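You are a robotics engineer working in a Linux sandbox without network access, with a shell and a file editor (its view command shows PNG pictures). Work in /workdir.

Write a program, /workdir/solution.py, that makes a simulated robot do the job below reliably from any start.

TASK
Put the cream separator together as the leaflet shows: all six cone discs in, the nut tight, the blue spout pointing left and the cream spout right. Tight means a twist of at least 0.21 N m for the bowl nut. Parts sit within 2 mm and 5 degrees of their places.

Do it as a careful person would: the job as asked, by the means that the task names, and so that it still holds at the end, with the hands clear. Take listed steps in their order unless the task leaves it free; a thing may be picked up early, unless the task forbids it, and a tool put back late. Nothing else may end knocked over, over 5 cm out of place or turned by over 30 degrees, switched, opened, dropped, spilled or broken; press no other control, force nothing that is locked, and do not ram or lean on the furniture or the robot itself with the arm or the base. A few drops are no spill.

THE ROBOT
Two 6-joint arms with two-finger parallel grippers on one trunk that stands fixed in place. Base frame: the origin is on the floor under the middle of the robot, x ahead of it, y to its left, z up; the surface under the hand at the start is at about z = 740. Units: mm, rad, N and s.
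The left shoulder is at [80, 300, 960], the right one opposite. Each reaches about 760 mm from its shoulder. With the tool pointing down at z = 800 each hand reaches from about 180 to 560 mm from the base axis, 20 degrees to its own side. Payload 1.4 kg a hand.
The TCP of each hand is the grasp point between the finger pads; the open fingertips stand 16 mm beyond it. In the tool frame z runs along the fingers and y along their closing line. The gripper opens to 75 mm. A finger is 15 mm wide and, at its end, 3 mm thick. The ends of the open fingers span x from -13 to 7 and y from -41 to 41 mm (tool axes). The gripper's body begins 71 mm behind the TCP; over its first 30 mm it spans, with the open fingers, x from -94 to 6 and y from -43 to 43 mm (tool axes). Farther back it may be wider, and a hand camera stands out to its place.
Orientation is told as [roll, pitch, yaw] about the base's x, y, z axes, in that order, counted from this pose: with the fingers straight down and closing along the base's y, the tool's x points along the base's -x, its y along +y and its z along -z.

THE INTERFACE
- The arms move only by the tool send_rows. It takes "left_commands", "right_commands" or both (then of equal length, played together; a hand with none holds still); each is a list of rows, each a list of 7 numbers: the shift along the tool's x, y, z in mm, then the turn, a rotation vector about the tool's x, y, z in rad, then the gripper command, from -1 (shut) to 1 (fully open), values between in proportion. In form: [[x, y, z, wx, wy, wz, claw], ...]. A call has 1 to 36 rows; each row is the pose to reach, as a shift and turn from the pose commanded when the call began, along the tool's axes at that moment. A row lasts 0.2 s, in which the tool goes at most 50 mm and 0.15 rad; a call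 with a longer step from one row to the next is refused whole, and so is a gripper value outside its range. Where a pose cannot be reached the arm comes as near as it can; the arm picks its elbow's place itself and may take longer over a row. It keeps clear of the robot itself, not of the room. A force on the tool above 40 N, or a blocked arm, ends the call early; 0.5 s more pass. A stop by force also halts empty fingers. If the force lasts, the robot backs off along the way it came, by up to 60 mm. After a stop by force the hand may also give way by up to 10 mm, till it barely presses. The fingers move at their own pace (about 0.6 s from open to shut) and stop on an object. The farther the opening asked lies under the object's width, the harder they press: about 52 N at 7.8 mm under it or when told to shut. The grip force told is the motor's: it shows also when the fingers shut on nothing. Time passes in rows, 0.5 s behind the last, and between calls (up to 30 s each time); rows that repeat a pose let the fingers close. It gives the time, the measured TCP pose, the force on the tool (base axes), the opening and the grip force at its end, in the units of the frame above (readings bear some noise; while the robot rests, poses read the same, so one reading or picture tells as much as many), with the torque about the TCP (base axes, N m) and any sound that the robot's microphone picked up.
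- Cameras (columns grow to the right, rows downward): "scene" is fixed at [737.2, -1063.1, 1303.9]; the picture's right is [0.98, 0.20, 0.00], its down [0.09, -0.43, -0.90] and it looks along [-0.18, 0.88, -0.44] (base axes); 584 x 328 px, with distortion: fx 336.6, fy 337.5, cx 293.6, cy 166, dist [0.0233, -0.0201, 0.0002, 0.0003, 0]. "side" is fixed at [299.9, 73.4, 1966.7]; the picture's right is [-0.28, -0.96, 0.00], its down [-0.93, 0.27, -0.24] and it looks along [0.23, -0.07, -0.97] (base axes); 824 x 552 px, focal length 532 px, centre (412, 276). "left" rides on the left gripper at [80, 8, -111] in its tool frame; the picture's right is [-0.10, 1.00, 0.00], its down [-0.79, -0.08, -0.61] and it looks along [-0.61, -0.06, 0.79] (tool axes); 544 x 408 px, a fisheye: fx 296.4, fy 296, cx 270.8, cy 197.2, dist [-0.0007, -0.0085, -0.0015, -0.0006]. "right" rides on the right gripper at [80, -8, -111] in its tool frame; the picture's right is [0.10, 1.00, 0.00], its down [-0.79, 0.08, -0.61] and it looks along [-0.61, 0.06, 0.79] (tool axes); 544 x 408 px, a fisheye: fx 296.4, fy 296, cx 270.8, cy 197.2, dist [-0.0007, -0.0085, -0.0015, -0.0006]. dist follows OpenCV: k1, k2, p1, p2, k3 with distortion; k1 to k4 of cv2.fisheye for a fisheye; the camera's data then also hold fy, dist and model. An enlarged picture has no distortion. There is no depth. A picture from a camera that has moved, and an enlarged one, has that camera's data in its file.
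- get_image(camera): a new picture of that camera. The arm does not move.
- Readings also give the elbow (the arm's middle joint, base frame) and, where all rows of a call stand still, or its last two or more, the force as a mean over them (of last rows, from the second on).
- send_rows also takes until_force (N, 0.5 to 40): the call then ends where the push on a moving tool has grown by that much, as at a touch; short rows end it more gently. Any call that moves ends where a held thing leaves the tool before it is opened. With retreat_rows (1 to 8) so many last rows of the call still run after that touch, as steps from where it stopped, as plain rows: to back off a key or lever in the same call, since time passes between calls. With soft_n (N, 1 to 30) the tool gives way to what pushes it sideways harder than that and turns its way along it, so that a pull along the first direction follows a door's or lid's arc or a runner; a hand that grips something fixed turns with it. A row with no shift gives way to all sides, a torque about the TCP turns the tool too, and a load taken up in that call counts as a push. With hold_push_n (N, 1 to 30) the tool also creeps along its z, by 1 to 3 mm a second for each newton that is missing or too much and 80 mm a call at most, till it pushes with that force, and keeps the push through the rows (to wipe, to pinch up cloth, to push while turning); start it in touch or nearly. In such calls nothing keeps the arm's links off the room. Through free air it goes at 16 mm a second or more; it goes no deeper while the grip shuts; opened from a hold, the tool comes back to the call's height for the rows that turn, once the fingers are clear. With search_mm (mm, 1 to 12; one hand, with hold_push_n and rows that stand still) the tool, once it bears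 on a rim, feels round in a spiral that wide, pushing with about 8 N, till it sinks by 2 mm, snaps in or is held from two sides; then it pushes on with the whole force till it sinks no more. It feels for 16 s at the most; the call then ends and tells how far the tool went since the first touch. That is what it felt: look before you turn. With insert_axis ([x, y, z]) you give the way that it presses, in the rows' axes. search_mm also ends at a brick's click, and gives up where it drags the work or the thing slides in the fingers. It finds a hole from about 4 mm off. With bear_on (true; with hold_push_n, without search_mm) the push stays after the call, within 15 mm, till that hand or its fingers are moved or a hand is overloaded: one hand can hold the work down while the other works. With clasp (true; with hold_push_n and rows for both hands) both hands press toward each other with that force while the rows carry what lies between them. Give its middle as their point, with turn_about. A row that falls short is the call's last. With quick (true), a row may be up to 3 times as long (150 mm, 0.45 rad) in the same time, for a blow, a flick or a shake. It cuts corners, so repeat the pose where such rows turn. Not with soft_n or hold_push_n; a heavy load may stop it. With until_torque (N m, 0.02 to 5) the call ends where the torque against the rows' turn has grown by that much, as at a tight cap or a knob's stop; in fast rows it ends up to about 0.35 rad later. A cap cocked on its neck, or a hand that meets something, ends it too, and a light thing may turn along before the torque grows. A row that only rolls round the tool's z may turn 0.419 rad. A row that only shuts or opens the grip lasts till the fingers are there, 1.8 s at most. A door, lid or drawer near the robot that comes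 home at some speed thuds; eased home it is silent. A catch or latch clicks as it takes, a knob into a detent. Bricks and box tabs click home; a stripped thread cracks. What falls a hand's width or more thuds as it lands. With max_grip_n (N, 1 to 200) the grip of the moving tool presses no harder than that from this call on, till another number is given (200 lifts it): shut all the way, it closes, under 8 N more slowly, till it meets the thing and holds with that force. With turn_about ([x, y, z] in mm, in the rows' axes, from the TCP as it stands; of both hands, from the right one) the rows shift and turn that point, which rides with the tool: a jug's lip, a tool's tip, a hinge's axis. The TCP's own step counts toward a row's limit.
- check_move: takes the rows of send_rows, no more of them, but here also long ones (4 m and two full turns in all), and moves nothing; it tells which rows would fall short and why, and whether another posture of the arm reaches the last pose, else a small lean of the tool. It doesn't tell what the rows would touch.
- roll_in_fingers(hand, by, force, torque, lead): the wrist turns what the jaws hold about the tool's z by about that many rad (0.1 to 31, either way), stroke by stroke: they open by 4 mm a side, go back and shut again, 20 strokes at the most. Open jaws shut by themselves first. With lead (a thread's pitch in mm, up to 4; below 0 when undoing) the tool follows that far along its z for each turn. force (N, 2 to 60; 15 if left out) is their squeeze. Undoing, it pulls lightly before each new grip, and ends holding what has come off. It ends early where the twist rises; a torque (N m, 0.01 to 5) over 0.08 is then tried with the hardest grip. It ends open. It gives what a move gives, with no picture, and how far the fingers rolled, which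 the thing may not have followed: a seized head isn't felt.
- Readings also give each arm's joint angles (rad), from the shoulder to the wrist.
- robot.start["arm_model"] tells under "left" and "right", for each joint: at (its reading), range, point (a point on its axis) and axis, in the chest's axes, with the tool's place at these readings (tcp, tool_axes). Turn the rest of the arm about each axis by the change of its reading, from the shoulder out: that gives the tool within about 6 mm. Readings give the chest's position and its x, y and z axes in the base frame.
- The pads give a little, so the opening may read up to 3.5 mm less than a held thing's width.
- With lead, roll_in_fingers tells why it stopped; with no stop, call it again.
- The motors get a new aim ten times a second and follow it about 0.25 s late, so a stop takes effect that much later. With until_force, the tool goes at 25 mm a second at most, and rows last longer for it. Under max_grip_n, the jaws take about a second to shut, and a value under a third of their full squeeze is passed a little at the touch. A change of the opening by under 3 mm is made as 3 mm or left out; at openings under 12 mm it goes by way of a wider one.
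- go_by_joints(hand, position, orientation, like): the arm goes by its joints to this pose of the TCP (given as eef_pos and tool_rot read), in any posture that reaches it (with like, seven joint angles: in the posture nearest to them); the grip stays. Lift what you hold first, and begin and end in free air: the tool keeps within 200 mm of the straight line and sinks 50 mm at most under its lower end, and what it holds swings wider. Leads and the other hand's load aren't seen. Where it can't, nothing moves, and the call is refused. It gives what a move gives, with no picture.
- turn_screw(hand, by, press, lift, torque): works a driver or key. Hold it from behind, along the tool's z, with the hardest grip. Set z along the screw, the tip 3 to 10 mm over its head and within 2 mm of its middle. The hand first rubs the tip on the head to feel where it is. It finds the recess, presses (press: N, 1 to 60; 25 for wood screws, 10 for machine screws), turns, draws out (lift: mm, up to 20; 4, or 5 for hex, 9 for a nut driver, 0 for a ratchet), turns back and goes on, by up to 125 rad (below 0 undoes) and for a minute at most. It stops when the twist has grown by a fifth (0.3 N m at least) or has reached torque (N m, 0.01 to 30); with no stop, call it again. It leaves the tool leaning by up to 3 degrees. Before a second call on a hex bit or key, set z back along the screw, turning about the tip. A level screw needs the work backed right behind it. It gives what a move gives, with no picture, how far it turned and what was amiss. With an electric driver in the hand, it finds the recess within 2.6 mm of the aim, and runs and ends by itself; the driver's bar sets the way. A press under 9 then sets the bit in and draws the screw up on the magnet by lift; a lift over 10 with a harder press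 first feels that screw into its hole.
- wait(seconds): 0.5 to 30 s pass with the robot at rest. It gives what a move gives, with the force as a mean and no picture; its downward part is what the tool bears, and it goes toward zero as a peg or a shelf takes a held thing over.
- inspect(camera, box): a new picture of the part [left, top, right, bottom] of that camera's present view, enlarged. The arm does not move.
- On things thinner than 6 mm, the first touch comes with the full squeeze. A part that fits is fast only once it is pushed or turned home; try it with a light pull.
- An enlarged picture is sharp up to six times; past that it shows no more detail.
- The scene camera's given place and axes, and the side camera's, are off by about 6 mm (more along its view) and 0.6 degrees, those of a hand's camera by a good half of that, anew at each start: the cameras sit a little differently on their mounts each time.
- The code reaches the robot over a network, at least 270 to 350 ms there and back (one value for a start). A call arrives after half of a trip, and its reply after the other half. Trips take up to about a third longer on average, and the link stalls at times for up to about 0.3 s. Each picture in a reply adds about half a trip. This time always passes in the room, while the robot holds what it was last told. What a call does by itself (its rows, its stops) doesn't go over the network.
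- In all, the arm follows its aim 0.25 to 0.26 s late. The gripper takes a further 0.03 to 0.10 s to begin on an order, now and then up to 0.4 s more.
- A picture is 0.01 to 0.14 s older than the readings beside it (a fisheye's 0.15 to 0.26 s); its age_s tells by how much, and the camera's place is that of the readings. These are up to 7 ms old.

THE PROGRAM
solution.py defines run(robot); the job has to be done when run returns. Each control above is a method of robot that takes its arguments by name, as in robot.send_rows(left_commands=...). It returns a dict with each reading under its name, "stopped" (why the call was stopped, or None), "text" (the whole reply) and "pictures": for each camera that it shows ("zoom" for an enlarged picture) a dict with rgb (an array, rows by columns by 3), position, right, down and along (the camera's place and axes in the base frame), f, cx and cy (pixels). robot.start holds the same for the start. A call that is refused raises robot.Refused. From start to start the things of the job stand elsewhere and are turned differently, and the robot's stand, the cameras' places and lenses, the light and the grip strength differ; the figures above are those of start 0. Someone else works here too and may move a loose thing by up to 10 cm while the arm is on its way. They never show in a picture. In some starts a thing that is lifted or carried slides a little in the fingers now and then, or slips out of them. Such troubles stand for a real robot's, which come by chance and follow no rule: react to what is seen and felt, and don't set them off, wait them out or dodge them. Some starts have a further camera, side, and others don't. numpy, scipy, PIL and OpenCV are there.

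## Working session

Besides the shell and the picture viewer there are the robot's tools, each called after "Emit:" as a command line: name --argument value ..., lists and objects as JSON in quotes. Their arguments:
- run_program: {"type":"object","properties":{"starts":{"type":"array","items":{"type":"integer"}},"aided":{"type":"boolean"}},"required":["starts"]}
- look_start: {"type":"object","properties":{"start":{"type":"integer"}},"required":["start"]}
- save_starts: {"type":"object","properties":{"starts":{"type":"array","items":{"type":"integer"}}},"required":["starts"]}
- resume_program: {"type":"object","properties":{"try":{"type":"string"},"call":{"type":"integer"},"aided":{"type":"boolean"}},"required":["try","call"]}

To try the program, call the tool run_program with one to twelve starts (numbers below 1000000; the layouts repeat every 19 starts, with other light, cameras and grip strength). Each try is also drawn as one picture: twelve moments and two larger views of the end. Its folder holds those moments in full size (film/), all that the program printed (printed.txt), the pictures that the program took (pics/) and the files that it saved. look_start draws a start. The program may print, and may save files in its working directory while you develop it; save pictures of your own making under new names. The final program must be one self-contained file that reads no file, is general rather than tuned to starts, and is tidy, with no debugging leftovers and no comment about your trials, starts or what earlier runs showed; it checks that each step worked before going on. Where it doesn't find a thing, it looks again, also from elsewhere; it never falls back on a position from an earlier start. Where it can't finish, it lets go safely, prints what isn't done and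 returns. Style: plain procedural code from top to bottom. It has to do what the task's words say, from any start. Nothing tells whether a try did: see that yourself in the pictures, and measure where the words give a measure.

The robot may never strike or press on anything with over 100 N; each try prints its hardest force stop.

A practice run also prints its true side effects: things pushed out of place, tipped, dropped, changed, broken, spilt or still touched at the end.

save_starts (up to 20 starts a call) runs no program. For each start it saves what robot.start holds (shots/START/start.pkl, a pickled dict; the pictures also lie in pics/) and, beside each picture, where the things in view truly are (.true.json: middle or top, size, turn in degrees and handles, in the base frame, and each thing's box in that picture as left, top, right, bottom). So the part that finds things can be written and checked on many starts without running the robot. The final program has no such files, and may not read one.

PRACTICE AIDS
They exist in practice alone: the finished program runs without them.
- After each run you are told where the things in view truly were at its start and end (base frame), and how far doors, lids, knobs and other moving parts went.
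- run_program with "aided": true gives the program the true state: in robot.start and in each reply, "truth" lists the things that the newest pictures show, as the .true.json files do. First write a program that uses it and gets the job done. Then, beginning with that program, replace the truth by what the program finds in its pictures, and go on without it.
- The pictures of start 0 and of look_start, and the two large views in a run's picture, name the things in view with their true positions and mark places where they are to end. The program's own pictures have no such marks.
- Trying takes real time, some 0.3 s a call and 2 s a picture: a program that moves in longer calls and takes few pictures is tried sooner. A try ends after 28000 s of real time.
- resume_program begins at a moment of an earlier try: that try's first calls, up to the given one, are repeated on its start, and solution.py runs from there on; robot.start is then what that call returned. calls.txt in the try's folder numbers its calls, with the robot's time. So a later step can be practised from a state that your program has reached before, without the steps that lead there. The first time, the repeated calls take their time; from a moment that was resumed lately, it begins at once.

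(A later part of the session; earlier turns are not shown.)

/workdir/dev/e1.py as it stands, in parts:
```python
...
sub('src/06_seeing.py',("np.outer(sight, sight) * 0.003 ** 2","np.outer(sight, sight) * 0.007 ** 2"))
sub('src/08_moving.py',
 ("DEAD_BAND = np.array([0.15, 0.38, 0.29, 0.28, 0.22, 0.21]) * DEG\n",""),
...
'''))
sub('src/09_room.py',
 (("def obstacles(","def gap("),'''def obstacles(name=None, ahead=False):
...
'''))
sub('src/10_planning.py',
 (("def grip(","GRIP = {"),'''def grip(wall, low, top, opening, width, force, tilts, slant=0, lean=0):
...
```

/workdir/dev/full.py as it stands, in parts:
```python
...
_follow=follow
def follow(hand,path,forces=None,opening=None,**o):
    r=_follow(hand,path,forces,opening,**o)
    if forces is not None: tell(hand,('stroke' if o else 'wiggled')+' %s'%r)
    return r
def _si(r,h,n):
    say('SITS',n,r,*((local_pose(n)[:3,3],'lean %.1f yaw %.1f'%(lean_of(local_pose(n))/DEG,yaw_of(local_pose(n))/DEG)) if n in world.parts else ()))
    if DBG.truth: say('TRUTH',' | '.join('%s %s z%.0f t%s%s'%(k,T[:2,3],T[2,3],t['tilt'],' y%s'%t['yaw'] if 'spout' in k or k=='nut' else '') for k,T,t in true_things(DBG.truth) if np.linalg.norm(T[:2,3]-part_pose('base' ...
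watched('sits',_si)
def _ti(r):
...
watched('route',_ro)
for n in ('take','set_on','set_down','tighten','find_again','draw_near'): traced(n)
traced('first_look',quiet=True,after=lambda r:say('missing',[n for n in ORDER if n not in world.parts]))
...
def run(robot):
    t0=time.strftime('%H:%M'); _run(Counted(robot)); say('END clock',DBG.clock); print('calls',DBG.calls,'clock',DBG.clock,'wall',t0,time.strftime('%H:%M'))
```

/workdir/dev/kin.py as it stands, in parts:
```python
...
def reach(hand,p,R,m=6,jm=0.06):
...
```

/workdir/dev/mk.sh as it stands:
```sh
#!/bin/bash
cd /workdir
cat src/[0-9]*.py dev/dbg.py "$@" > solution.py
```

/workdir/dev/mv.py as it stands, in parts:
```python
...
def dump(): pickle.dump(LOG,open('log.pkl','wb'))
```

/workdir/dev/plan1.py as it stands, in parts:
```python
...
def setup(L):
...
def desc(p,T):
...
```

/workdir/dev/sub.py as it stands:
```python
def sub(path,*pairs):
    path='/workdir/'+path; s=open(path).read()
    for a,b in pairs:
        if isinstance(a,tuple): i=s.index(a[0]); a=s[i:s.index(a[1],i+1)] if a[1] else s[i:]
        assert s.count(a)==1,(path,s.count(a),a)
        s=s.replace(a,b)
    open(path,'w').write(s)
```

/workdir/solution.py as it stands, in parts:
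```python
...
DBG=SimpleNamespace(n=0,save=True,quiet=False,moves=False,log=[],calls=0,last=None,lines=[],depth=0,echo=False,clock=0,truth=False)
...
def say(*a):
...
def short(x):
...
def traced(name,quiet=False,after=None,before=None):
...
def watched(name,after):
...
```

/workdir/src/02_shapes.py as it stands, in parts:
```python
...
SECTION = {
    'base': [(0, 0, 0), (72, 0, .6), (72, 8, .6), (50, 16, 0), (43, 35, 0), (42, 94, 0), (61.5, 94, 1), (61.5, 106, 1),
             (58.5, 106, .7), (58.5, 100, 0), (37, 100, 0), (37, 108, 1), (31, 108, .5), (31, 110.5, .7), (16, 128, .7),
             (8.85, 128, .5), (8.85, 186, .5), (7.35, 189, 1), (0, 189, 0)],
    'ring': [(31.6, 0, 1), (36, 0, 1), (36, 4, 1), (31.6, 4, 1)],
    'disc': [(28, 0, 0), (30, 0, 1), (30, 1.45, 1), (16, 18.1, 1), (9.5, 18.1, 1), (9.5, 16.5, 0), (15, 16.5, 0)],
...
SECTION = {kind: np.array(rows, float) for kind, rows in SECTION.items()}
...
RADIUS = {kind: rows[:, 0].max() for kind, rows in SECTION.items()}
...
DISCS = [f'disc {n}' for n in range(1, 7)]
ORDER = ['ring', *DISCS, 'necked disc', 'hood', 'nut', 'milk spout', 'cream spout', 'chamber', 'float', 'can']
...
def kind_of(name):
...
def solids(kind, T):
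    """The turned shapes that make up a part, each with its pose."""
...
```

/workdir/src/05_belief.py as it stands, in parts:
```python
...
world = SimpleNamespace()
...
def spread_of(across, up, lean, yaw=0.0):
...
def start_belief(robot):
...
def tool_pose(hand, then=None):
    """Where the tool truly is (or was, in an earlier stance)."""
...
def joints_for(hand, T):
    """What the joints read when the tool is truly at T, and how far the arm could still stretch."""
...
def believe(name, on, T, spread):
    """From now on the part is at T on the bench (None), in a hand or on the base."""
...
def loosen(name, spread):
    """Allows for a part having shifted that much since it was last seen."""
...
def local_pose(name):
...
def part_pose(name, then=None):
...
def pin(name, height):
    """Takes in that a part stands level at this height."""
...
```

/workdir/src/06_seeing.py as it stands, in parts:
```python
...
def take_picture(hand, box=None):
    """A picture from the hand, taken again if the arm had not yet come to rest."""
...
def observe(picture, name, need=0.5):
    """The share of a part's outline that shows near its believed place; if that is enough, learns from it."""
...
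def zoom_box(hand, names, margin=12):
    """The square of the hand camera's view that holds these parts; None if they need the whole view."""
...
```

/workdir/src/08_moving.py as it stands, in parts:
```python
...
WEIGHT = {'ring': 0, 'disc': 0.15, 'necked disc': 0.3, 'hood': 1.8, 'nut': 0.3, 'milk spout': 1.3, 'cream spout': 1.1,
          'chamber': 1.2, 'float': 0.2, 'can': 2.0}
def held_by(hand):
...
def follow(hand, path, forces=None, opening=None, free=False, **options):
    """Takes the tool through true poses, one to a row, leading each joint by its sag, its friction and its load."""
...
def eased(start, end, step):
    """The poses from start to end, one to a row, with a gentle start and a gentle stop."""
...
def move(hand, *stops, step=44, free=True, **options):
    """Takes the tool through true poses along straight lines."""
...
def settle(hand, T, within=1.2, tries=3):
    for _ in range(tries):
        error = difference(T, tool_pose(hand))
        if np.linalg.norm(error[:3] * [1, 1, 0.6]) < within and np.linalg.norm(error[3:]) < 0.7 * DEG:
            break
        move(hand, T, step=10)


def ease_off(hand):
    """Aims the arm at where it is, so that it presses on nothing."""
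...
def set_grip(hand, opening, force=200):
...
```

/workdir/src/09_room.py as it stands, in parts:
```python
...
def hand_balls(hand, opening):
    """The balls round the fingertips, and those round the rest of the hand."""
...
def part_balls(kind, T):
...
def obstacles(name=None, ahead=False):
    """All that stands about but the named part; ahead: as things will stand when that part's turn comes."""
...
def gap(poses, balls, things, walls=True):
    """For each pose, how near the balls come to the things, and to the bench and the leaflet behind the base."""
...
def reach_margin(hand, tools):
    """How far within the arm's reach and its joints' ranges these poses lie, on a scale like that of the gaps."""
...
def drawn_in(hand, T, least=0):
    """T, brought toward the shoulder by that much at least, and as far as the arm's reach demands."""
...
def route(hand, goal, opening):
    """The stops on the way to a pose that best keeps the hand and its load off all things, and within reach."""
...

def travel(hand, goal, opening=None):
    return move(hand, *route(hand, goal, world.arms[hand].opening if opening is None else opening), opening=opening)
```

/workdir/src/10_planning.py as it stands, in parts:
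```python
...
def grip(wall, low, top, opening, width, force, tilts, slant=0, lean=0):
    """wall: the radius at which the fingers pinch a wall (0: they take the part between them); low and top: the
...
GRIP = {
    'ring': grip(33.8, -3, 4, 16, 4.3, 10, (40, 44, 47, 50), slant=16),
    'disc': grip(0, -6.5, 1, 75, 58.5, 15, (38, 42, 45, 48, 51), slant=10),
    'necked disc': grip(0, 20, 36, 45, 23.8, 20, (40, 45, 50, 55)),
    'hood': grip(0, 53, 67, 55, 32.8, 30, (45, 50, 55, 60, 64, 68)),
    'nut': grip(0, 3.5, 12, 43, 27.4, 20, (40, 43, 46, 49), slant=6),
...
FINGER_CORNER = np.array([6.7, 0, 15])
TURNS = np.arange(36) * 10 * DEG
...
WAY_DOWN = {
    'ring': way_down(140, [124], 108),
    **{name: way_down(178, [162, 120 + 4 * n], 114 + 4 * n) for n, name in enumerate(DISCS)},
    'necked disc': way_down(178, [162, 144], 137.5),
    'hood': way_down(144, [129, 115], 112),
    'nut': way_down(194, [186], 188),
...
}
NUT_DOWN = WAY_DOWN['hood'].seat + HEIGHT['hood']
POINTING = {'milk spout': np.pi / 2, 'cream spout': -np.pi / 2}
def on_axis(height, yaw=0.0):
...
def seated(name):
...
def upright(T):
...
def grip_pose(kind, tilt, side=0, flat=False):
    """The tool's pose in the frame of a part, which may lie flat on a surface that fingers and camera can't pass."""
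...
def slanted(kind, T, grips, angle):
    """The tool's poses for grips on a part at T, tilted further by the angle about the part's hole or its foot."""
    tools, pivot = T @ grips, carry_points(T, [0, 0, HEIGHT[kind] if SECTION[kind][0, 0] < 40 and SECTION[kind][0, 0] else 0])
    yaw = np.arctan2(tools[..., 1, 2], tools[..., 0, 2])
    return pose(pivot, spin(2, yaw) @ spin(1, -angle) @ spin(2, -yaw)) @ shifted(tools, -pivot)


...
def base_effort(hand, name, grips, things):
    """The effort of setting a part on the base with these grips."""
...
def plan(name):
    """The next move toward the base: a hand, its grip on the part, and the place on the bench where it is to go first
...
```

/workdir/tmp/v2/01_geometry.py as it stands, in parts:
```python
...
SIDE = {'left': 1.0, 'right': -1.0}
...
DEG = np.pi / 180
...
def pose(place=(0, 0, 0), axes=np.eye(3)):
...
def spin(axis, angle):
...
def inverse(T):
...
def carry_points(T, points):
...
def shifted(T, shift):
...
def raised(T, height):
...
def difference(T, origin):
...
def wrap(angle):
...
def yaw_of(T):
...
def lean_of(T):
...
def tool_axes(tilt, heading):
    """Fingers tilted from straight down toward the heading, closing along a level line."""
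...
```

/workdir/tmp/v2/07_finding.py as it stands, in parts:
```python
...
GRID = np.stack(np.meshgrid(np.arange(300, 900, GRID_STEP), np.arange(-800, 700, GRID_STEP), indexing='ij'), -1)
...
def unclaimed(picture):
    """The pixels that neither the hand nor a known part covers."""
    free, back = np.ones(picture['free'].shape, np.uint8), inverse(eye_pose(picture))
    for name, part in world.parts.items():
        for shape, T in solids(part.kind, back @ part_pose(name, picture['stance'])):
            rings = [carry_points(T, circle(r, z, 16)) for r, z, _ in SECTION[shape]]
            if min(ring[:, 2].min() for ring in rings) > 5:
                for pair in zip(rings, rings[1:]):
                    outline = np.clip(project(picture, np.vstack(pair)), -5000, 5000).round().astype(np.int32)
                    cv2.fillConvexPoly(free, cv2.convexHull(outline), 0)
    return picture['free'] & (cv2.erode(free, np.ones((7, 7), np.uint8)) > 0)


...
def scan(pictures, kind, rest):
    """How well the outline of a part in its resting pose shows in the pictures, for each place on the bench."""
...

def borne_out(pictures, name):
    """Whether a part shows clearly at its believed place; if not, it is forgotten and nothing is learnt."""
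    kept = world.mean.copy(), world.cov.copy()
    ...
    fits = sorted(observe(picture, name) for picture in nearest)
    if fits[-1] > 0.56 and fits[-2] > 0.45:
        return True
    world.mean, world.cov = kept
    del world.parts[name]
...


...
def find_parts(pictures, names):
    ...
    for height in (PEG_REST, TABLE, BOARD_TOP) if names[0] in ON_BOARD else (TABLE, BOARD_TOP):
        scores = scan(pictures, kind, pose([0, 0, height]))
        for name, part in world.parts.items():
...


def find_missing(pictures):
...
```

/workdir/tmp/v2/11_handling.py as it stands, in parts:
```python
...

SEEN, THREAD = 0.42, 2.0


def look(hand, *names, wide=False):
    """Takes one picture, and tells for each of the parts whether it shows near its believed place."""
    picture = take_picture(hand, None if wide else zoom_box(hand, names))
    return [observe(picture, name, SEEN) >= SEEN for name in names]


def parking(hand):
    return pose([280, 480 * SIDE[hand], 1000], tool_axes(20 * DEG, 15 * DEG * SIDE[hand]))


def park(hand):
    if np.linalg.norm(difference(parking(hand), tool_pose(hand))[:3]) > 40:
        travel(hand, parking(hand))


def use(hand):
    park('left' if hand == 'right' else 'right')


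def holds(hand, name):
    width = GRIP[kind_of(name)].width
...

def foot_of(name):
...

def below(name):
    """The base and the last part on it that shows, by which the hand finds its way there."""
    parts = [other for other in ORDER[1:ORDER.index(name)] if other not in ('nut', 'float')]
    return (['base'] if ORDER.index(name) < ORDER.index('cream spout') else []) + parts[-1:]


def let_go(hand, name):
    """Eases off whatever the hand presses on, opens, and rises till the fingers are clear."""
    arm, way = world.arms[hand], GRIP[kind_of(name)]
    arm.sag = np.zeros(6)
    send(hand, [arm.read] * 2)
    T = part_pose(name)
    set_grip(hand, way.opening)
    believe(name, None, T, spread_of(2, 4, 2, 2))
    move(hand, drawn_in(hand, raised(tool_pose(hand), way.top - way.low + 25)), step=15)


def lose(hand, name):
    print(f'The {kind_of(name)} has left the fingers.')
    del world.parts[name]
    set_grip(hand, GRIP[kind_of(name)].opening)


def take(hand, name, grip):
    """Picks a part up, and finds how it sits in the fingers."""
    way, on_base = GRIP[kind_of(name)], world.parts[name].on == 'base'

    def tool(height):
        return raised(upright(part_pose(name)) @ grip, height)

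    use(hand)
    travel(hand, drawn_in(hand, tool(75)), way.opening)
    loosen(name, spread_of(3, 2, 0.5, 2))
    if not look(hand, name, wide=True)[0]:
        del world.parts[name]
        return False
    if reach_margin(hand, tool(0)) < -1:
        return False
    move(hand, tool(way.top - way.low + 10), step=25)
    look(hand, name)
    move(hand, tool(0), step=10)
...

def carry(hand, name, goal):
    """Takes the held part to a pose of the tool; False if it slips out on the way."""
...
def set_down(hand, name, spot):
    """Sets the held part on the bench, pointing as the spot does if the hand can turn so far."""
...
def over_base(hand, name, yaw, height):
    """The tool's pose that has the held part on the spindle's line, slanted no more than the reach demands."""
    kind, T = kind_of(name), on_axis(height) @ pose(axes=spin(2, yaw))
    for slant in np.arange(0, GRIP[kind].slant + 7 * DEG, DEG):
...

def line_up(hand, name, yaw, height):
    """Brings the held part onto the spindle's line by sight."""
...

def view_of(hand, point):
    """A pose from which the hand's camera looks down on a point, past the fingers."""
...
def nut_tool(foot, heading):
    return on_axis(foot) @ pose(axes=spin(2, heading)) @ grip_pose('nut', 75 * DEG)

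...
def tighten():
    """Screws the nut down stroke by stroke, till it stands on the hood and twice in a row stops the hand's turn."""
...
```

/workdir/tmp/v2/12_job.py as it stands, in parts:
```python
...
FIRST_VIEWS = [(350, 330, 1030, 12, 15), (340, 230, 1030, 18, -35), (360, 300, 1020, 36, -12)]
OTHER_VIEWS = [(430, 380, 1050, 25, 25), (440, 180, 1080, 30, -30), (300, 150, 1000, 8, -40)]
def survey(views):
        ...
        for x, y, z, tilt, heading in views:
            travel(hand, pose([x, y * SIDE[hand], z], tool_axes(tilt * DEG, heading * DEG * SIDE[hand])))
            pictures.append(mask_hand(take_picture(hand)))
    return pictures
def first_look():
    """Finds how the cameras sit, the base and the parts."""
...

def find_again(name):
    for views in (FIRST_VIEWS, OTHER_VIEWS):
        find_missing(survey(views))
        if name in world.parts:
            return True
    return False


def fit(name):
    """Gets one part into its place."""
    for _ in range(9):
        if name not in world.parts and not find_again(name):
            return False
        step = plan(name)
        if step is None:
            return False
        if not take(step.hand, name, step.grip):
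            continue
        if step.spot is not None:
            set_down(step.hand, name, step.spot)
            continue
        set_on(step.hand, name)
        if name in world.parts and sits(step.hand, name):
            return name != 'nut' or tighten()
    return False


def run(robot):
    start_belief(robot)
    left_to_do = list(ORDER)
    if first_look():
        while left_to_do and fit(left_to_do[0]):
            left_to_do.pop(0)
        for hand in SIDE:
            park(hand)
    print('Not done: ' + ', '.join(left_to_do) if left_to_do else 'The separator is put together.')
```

```bash
cd /workdir/dev && cat > e2.py <<'EOF'
from sub import sub
sub('src/08_moving.py',
 ('''    for _ in range(tries):
        error = difference(T, tool_pose(hand))
''','''    """Corrects the tool's pose till it, or the part that it holds, is that near to where it should be."""
    point = local_pose(held_by(hand)) if held_by(hand) else np.eye(4)
    for _ in range(tries):
        error = difference(T @ point, tool_pose(hand) @ point)
'''))
sub('src/09_room.py',
 (("def travel(",""),'''def travel(hand, goal, opening=None):
    heavy = held_by(hand) and WEIGHT[kind_of(held_by(hand))] > 1
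    way = route(hand, goal, world.arms[hand].opening if opening is None else opening)
    return move(hand, *way, step=30 if heavy else 44, opening=opening)


'''))
sub('src/10_planning.py',
 ("HEIGHT[kind] if SECTION[kind][0, 0] < 40 and SECTION[kind][0, 0] else 0])","HEIGHT[kind] if kind in ON_SPINDLE else 0])"),
 ("NUT_DOWN = WAY","ON_SPINDLE = ['ring', 'disc', 'necked disc', 'hood', 'nut']\nNUT_DOWN = WAY"))
open('/workdir/src/10_planning.py','a').write('''def far_holds(kind):
    """Holds for drawing a part nearer: the tool's pose in the part's frame, the opening, and a cost. The fingers
    pinch the part short of its middle, or, shut, hook over the near side of its rim."""
    way, found = GRIP[kind], []
    for tilt in way.tilts[-3:] if kind != 'chamber' else []:
        for side in (1, -1) if way.wall else (0,):
            T = grip_pose(kind, tilt, side, True)
            corner = carry_points(T, FINGER_CORNER)
            for share in (0, 0.15, 0.3):
                ends = -share * (way.wall or way.width / 2) - np.array([0, (way.top - corner[2]) * np.tan(tilt)])
                across = np.sqrt(np.maximum(0, way.wall ** 2 - ends ** 2))
                shift = [ends[0] - corner[0], side * (across.mean() - way.wall), 0]
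                if way.top - corner[2] > 5:
                    found.append((shifted(T, shift), min(75, way.opening + np.ptp(across)), 10 * share))
    if kind in ('chamber', 'hood', *POINTING):
        tips, rim = hand_balls('left', 0)[0], SECTION[kind][SECTION[kind][:, 1] == way.top, 0][1]
        for tilt in np.arange(40, 76, 5) * DEG:
            for roll in np.array([-105, -80, -55, 0, 55, 80, 105]) * DEG:
                axes = tool_axes(tilt, 0) @ spin(2, roll)
                for inset in (8, 13, 18):
                    tools = pose([[inset - rim, 0, way.top - depth] for depth in range(-8, 12)] - axes @ [1, 0, 15], axes)
                    free = np.argmax(np.r_[gap(tools, tips, [(kind, np.eye(4))], walls=False), -1] < 0)
                    found.append((tools[free - 1], 0, 10 / max(1, free - 7) + (5 if kind == 'hood' else 0) + 12 / inset))
    return found


def plan_drawing(name, distance):
    """The hand, hold and opening that best draw a part by that distance toward the robot; None if there are none."""
    kind, T, things = kind_of(name), upright(part_pose(name)), obstacles(name)
    turns, best = pose(axes=spin(2, TURNS)), None
    ways = -distance * (T @ turns)[:, :3, 0]
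    room = gap(shifted(np.tile(T, (len(TURNS), 1, 1)), ways), part_balls(kind, np.eye(4)), things, walls=False)
    for hold, opening, cost in far_holds(kind):
        tools = T @ turns @ hold
        for hand in SIDE:
            tips, rest = hand_balls(hand, opening)
            margin = np.minimum(reach_margin(hand, tools), reach_margin(hand, raised(tools, 25)))
            for poses in (tools, raised(tools, 30), shifted(tools, ways)):
                near = margin > 0
                clear = np.minimum(gap(poses[near], rest, things + solids(kind, T)), gap(poses[near], tips, things))
                margin[near] = np.minimum(margin[near], clear - 4)
            costs = np.where(margin > 0, cost + 6 / np.maximum(margin, 1e-3) + np.maximum(0, 5 - room), np.inf)
            if costs.min() < (best.cost if best else np.inf):
                best = SimpleNamespace(hand=hand, grip=turns[costs.argmin()] @ hold, opening=opening,
                                       way=ways[costs.argmin()], cost=costs.min())
    return best


''')
sub('src/11_handling.py',
 (("SEEN, THREAD","def holds("),'''SEEN, THREAD = 0.42, 2.0
OTHER = {'left': 'right', 'right': 'left'}


def look(hand, *names, wide=False):
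    """Takes one picture, and tells for each of the parts whether it shows near its believed place."""
    picture = take_picture(hand, None if wide else zoom_box(hand, names))
    return [observe(picture, name, SEEN) >= SEEN for name in names]


def parking(hand):
    """Out of the other hand's way, with the separator in the camera's view."""
    place = np.array([370, 400 * SIDE[hand], 1060])
    way = (part_pose('base')[:3, 3] if 'base' in world.parts else [620, 0, 0]) - place
    return pose(place, tool_axes(60 * DEG, np.arctan2(way[1], way[0]) + 30 * DEG * SIDE[hand]))


def park(hand):
    if np.linalg.norm(difference(parking(hand), tool_pose(hand)) * [1, 1, 1, 300, 300, 300]) > 50:
        travel(hand, parking(hand), 75)


'''),
 (("def below(","def carry("),'''def below(name):
    """The last part on the base that shows beneath this one."""
    earlier = [other for other in ORDER[1:ORDER.index(name)] if other not in ('nut', 'float')]
    return [other for other in earlier if other in world.parts and world.parts[other].on == 'base'][-1:]


def look_from_both(hand, name):
    """Both hands look at a part over the base; tells whether either saw it together with what it goes on."""
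    lower = below(name)
    near = look(hand, name, *(['base'] if ORDER.index(name) < ORDER.index('cream spout') else []), *lower)
    far = look(OTHER[hand], 'base', *lower, name)
    return near[0] and any(near[1:]) or far[-1] and any(far[:-1])


def let_go(hand, name):
    """Eases off the part's weight and whatever the hand presses on, opens, and rises till the fingers are clear."""
    way = GRIP[kind_of(name)]
    believe(name, None, part_pose(name), spread_of(2, 4, 2, 2))
    ease_off(hand)
    set_grip(hand, way.opening)
    move(hand, drawn_in(hand, raised(tool_pose(hand), way.top - way.low + 25)), step=15)


def lose(hand, name):
    print(f'The {kind_of(name)} has left the fingers.')
    del world.parts[name]
    set_grip(hand, GRIP[kind_of(name)].opening)


def reach_for(hand, name, grip, opening):
    """Brings the fingers to a grip on a part, by sight; False if the part isn't there or is beyond reach."""
    def tool(height):
        return raised(upright(part_pose(name)) @ grip, height)

    park(OTHER[hand])
    travel(hand, drawn_in(hand, tool(75)), opening)
    loosen(name, spread_of(3, 2, 0.5, 2))
    if not look(hand, name, wide=True)[0]:
        del world.parts[name]
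        return False
    if reach_margin(hand, tool(0)) < -1:
        return False
    above = GRIP[kind_of(name)].top - carry_points(grip, FINGER_CORNER)[2] + 10
    move(hand, tool(above), step=25)
    look(hand, name)
    settle(hand, tool(above), 2, 2)
    move(hand, tool(0), step=10, free=opening > 0)
    settle(hand, tool(0), tries=3 if opening else 0)
    return True


def draw_near(name):
    """Slides a part that is too far for a proper grip toward the robot."""
    step = plan_drawing(name, 45)
    if step is None:
        return False
    hand, way = step.hand, GRIP[kind_of(name)]
    if reach_for(hand, name, step.grip, step.opening):
        if step.opening:
            set_grip(hand, 0, way.force)
        start, T = tool_pose(hand), upright(part_pose(name))
        path = [start] * 5 + eased(start, shifted(start, step.way), 6)
        press = np.array([0, 0, 0.6 * WEIGHT[kind_of(name)] if step.opening else -1.5])
        follow(hand, path, np.minimum(1, np.arange(len(path)) / 4)[:, None] * press)
        ease_off(hand)
        set_grip(hand, step.opening)
        move(hand, drawn_in(hand, raised(tool_pose(hand), 30)), step=12)
        believe(name, None, shifted(T, 0.8 * step.way), spread_of(14, 0.5, 0.3, 12))
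        travel(hand, view_of(hand, part_pose(name)[:3, 3] + [0, 0, 50]), 75)
        if not look(hand, name, wide=True)[0]:
            del world.parts[name]
    return True


def take(hand, name, grip):
    """Picks a part up, and finds how it sits in the fingers."""
    way, on_base = GRIP[kind_of(name)], world.parts[name].on == 'base'
    if not reach_for(hand, name, grip, way.opening):
        return False
    set_grip(hand, 0, way.force)
    if not holds(hand, name):
        let_go(hand, name)
        return False
    rise = max(10, WAY_DOWN[name].arrival - foot_of(name)) if on_base else 40
    believe(name, hand, inverse(tool_pose(hand)) @ part_pose(name), spread_of(1.5, 1.5, 3, 2))
    move(hand, drawn_in(hand, raised(tool_pose(hand), rise)), step=12)
    if not holds(hand, name):
        lose(hand, name)
        return False
    if not look(hand, name)[0]:
        loosen(name, spread_of(4, 4, 8, 5))
        look(hand, name)
    return True


'''),
 ("kind, T = kind_of(name), on_axis(height) @ pose(axes=spin(2, yaw))","kind, T = kind_of(name), on_axis(height, yaw)"),
 (("def line_up(","def view_of("),'''def line_up(hand, name, yaw, height, within=0.9):
    """Brings the held part onto the spindle's line by sight."""
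    for attempt in range(3):
        loosen(name, np.array(spread_of(1.5, 1.5, 2, 2)) * (1 + attempt))
        seen = look_from_both(hand, name)
        goal = over_base(hand, name, yaw, height)
        near = np.linalg.norm(difference(goal, tool_pose(hand))[:2]) < 4
        settle(hand, goal, within, 4)
        if near and seen:
            break


def set_on(hand, name):
    """Brings the held part over the spindle, lines it up, lowers it and lets go; False if it slips out on the way."""
    down, yaw = WAY_DOWN[name], POINTING.get(name)
    if yaw is None:
        grips = pose(axes=spin(2, TURNS)) @ inverse(local_pose(name))
        yaw = TURNS[np.argmin(base_effort(hand, name, grips, obstacles()))]
    if not carry(hand, name, over_base(hand, name, yaw, down.arrival)):
        return False
    for _ in range(3):
        line_up(hand, name, yaw, down.arrival)
        move(hand, over_base(hand, name, yaw, down.hover), step=12)
        if name != 'float':
            line_up(hand, name, yaw, down.hover, 0.7)
        if all(lower(hand, name, yaw, height) for height in down.gates):
            break
        move(hand, over_base(hand, name, yaw, down.arrival), step=12)
    if not down.gates:
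        move(hand, over_base(hand, name, yaw, down.seat + 3), step=6)
        if name != 'float':
            line_up(hand, name, yaw, down.seat + 2.5, 0.6)
        settle(hand, over_base(hand, name, yaw, down.seat + 2.5), 0.6)
        move(hand, over_base(hand, name, yaw, down.seat + 0.5), step=6, free=False)
    let_go(hand, name)
    return True


def check_seat(hand, name, T):
    """Looks where a part that was let go at T has come to rest on the base; it is forgotten if it isn't there."""
    seat, T = WAY_DOWN[name].seat, inverse(part_pose('base')) @ T
    fall, play = max(0, T[2, 3] - seat), 0.7 if kind_of(name) in ON_SPINDLE else 2
    for other in below(name) if play > 1 else []:
        loosen(other, spread_of(0.7, 0, 0, 0.5))
    believe(name, 'base', pose([0, 0, seat], spin(2, yaw_of(T))), spread_of(play, 1.5, 1.5, 3))
    if play > 1:
        travel(hand, view_of(hand, on_axis(seat + 20)[:3, 3]), 75)
    if not look_from_both(hand, name):
        believe(name, 'base', pose([0, 0, seat + fall / 2 + 5], spin(2, yaw_of(T))), spread_of(3, fall / 2 + 8, 5, 5))
        if not look_from_both(hand, name) or name in DISCS and foot_of(name) < seat - 2.5:
            del world.parts[name]
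            return
    if name != 'nut' and np.isfinite(miss(name)):
        pin(name, seat)


def miss(name):
    """How far a part is off its place, in shares of what is allowed; infinite if it doesn't sit on the base."""
    if name not in world.parts or world.parts[name].on != 'base':
        return np.inf
    T, seat = local_pose(name), WAY_DOWN[name].seat
    if abs(T[2, 3] - seat) > (5 if name == 'float' else 2.4) or lean_of(T) > (6 if name in DISCS else 3.5) * DEG:
        return np.inf
    aside = 0 if kind_of(name) in ON_SPINDLE else np.linalg.norm(T[:2, 3])
    return max(aside / 2, abs(wrap(yaw_of(T) - POINTING.get(name, yaw_of(T)))) / (5 * DEG))


'''),
 ("return on_axis(foot) @ pose(axes=spin(2, heading)) @ grip_pose('nut', 75 * DEG)","return on_axis(foot + 1.5, heading) @ grip_pose('nut', 75 * DEG)"),
 (("    use(hand)\n    foot, stops",""),'''    park(OTHER[hand])
    foot, stops = foot_of('nut'), 0
    travel(hand, nut_tool(foot + 20, swing[-1]), 50)
    look_from_both(hand, 'nut')
    move(hand, nut_tool(foot, swing[-1]), step=10)
    for stroke in range(45):
        heading = np.arctan2(*tool_pose(hand)[1::-1, 2])
        headings = np.linspace(heading, swing[0], 3 + int(abs(swing[0] - heading) / 0.13))
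        follow(hand, nut_tool(foot, np.r_[headings[1:], swing[0]]), free=True)
        if stroke == 0:
            look_from_both(hand, 'nut')
        settle(hand, nut_tool(foot, swing[0]))
        set_grip(hand, 0, 30)
        gripped, push = holds(hand, 'nut'), np.tile([0, 0, -1.5 if stroke < 3 else -0.3], (len(swing), 1))
        free = gripped and follow(hand, nut_tool(foot, swing[1:]), push, until_torque=0.3)
        turned = swing[0] - np.arctan2(*tool_pose(hand)[1::-1, 2])
        ease_off(hand)
        set_grip(hand, 50)
        foot = max(NUT_DOWN, foot - THREAD * turned / (2 * np.pi))
        believe('nut', 'base', pose([0, 0, foot]), spread_of(0.3, 1.5, 0.5))
        if not free or stroke % 4 == 3:
            look_from_both(hand, 'nut')
            foot = foot_of('nut')
        stops = stops + 1 if gripped and not free and foot < NUT_DOWN + 1.5 else 0
        if stops == 2:
            break
    move(hand, raised(tool_pose(hand), 25), step=12)
    return stops == 2


'''))
sub('src/12_job.py',
 ("        use(hand)\n","        park(OTHER[hand])\n"),
 ("heading * DEG * SIDE[hand])))\n            pictures.append(mask_hand","heading * DEG * SIDE[hand])), 75)\n            pictures.append(mask_hand"),
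 (("def find_again(",""),'''def find_again(name):
    """Looks over the bench anew, where any part may have been moved, and at last for this part on the base."""
    for views in (FIRST_VIEWS, OTHER_VIEWS):
        pictures = survey(views)
        known = {other: part_pose(other) for other, part in world.parts.items() if part.on is None and other != 'base'}
        for other in known:
            loosen(other, spread_of(2, 0, 0, 2))
            borne_out(pictures, other)
        find_missing(pictures)
        for other in known.keys() - world.parts.keys():
            believe(other, None, known[other], spread_of(3, 0.5, 0.3, 2))
        if name in world.parts:
            return True
    park('left')
    travel('right', view_of('right', seated(name)[:3, 3]))
    check_seat('right', name, seated(name))
    return name in world.parts


def make_ready(name):
    """Finds a part, and shifts it on the bench till a hand can take it straight to the base; gives that step."""
    for _ in range(12):
        if name not in world.parts and not find_again(name) or miss(name) < 0.6:
            return None
        step = plan(name)
        if step is None:
            if world.parts[name].on == 'base' or not draw_near(name):
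                return None
        elif step.spot is None:
            return step
        elif take(step.hand, name, step.grip):
            set_down(step.hand, name, step.spot)
    return None


def fit(name):
    """Gets one part into its place, and sets it anew if it is near the limits of what is allowed."""
    for attempt in range(7):
        step = make_ready(name)
        if step and take(step.hand, name, step.grip) and set_on(step.hand, name):
            check_seat(step.hand, name, part_pose(name))
        if not step or miss(name) < 0.7 + 0.1 * attempt:
            break
    return np.isfinite(miss(name)) and (name != 'nut' or tighten())


def run(robot):
    start_belief(robot)
    left_to_do = list(ORDER)
    if first_look():
        while left_to_do and fit(left_to_do[0]):
            if left_to_do.pop(0) == 'nut':
                for name in ('chamber', 'float', 'can'):
                    make_ready(name)
        for hand in SIDE:
            park(hand)
    print('Not done: ' + ', '.join(left_to_do) if left_to_do else 'The separator is put together.')
'''))
sub('src/07_finding.py',
 ("    if fits[-1] > 0.56 and fits[-2] > 0.45:\n","    if fits[-1] > 0.56 and fits[-2] > 0.45 and apart(kind_of(name), part_pose(name)[:2, 3], name):\n"),
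 ('''        for name, part in world.parts.items():
            scores[np.linalg.norm(GRID - part_pose(name)[:2, 3], axis=2) < RADIUS[kind] + RADIUS[part.kind] - 25] = 0
''',''),
 ("scores = scan(pictures, kind, pose([0, 0, height]))","scores = scan(pictures, kind, pose([0, 0, height])) * apart(kind, GRID)"),
 ("def borne_out(",'''def apart(kind, places, name=None):
    """Whether a part of this kind at these places would stand apart from the other known parts."""
    return np.all([np.linalg.norm(places - part_pose(other)[:2, 3], axis=-1) > RADIUS[kind] + RADIUS[part.kind] - 25
                   for other, part in world.parts.items() if other != name], 0)


def borne_out('''))
EOF
python e2.py && cat > plan2.py <<'EOF'
from plan1 import *
for a in sys.argv[1:]:
    L,name,*dx=a.split(':'); setup(int(L)); t0=time.time()
    for o in ORDER[:min(10,ORDER.index(name))]: believe(o,'base',pose([0,0,WAY_DOWN[o].seat]),spread_of(1,1,1))
    if dx: believe(name,None,shifted(part_pose(name),[float(dx[0]),0,0]),spread_of(1,1,1))
    s=a
    for k in range(4):
        p=plan_drawing(name,45)
        if p is None: s+=' NONE'; break
        G=upright(part_pose(name))@p.grip; tip=carry_points(p.grip,[1,0,15]); j,sl=joints_for(p.hand,G)
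        s+=' | %s roll%.0f open%.0f tip r%.0f z%.0f slack%.0f'%(desc(p,upright(part_pose(name))),j[5]/DEG,p.opening,np.hypot(*tip[:2]),tip[2],sl)
        believe(name,None,shifted(part_pose(name),p.way*0.9),spread_of(1,1,1)); q=plan(name)
        if q: s+=' then '+desc(q,upright(part_pose(name)))+(' ->%s'%q.spot[:2,3] if q.spot is not None else ''); break
    print('%.0fs'%(time.time()-t0),s,flush=True)
EOF
(timeout 550 python plan2.py 1:chamber:15 3:hood:12 4:can 4:can:25 5:chamber 5:chamber:20 > /tmp/p1.txt 2>&1 &  timeout 550 python plan2.py 8:chamber 10:chamber 11:hood 12:chamber 9:chamber:25 > /tmp/p2.txt 2>&1; wait); cat /tmp/p1.txt /tmp/p2.txt
```

```text
0s 1:chamber:15 | R t60 h30 c3.4 roll-100 open0 tip r15 z52 slack15 then R t64 h10 c3.0
0s 3:hood:12 | L t70 h-50 c17.6 roll70 open0 tip r4 z70 slack14 then L t64 h-30 c0.9
0s 4:can | R t74 h-2 c4.4 roll-10 open54 tip r70 z77 slack12 then R t69 h7 c0.8
0s 4:can:25 NONE
1s 5:chamber | R t65 h50 c4.0 roll-94 open0 tip r15 z54 slack19 then R t62 h20 c1.9
3s 5:chamber:20 | R t65 h40 c5.3 roll-87 open0 tip r15 z54 slack10 then R t64 h30 c10.7 ->[ 700. -280.]
1s 8:chamber | R t55 h20 c2.9 roll-88 open0 tip r15 z51 slack22 then R t59 h0 c0.8
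1s 10:chamber | R t60 h20 c3.1 roll-83 open0 tip r15 z52 slack23 then R t62 h10 c2.1
0s 11:hood NONE
3s 12:chamber | R t75 h40 c11.8 roll-111 open0 tip r15 z62 slack19 then R t64 h10 c5.9
0s 9:chamber:25 | R t65 h40 c4.5 roll-98 open0 tip r15 z54 slack13 then R t64 h40 c4.8
```

```bash
cd /workdir/dev && cat > e3.py <<'EOF'
from sub import sub
sub('src/10_planning.py',
 (("            T = grip_pose(kind, tilt, side, True)\n            corner","    if kind in ('chamber', 'hood'"),'''            T = grip_pose(kind, tilt, side, True)
            corner = carry_points(T, FINGER_CORNER)
            depth = min(11, way.top - corner[2])
            for share in (0, 0.15, 0.3, 0.45) if depth > 5 else ():
                ends = -share * (way.wall or way.width / 2) - np.array([0, depth * np.tan(tilt)])
                across = np.sqrt(np.maximum(0, way.wall ** 2 - ends ** 2))
                shift = np.array([ends[0], side * across.mean(), way.top - depth]) - corner
                found.append((shifted(T, shift), min(75, way.opening + np.ptp(across)), 10 * share))
'''))
sub('dev/full.py',
 ("def follow(hand,path,forces=None,opening=None,**o):\n    r=_follow(hand,path,forces,opening,**o)\n","def follow(hand,path,forces=None,opening=None,free=False,**o):\n    r=_follow(hand,path,forces,opening,free,**o)\n    if r: DBG.log.append(dict(world.arms[hand].log,hand=hand,n=len(path),call=DBG.calls,forces=forces is not None))\n"),
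 ("def _si(r,h,n):\n    say('SITS',n,r,","def _si(r,h,n,T):\n    say('SITS',n,'%.2f'%miss(n),"),
 ("'axis',on_axis(WAY_DOWN[n].seat)[:3,3])","'axis',on_axis(WAY_DOWN[n].seat)[:3,3])\n    if ORDER.index(n)>10: say('STACK',*[local_pose(o)[:2,3] for o in ORDER[10:] if o in world.parts and world.parts[o].on=='base'])"),
 ("watched('sits',_si)","watched('check_seat',_si)\ndef _held(tag,n):\n    T=inverse(part_pose('base'))@part_pose(n); say(tag,n,T[:3,3],'axis',T[:2,2]/DEG,*(['yaw %.1f'%(yaw_of(T)/DEG)] if n in POINTING else []))\nwatched('line_up',lambda r,h,n,*a:_held('lined',n))\n_let_go=let_go\ndef let_go(h,n): _held('LETGO',n); _let_go(h,n)\nwatched('plan_drawing',lambda r,n,d:say('DRAW',n,short(r),*(() if r is None else ('tilt %.0f'%(np.arccos(-r.grip[2,2])/DEG),'from',part_pose(n)[:3,3]))))"),
 ("'draw_near'): traced(n)","'draw_near','make_ready'): traced(n)"),
 ("say('END clock',DBG.clock);","say('END clock',DBG.clock); pickle.dump(DBG.log,open('moves.pkl','wb'));"))
EOF
python e3.py && python plan2.py 4:can:25 3:hood:8 && ./mk.sh dev/full.py && cd .. && python -c "import solution" && python -m pyflakes solution.py 2>&1 | head
```

```text
0s 4:can:25 | R t74 h-2 c16.4 roll-10 open68 tip r65 z80 slack9 then R t74 h18 c3.4
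0s 3:hood:8 | L t68 h-40 c8.8 roll12 open55 tip r3 z62 slack8 then L t64 h-40 c1.0
python3.13: No module named pyflakes
```

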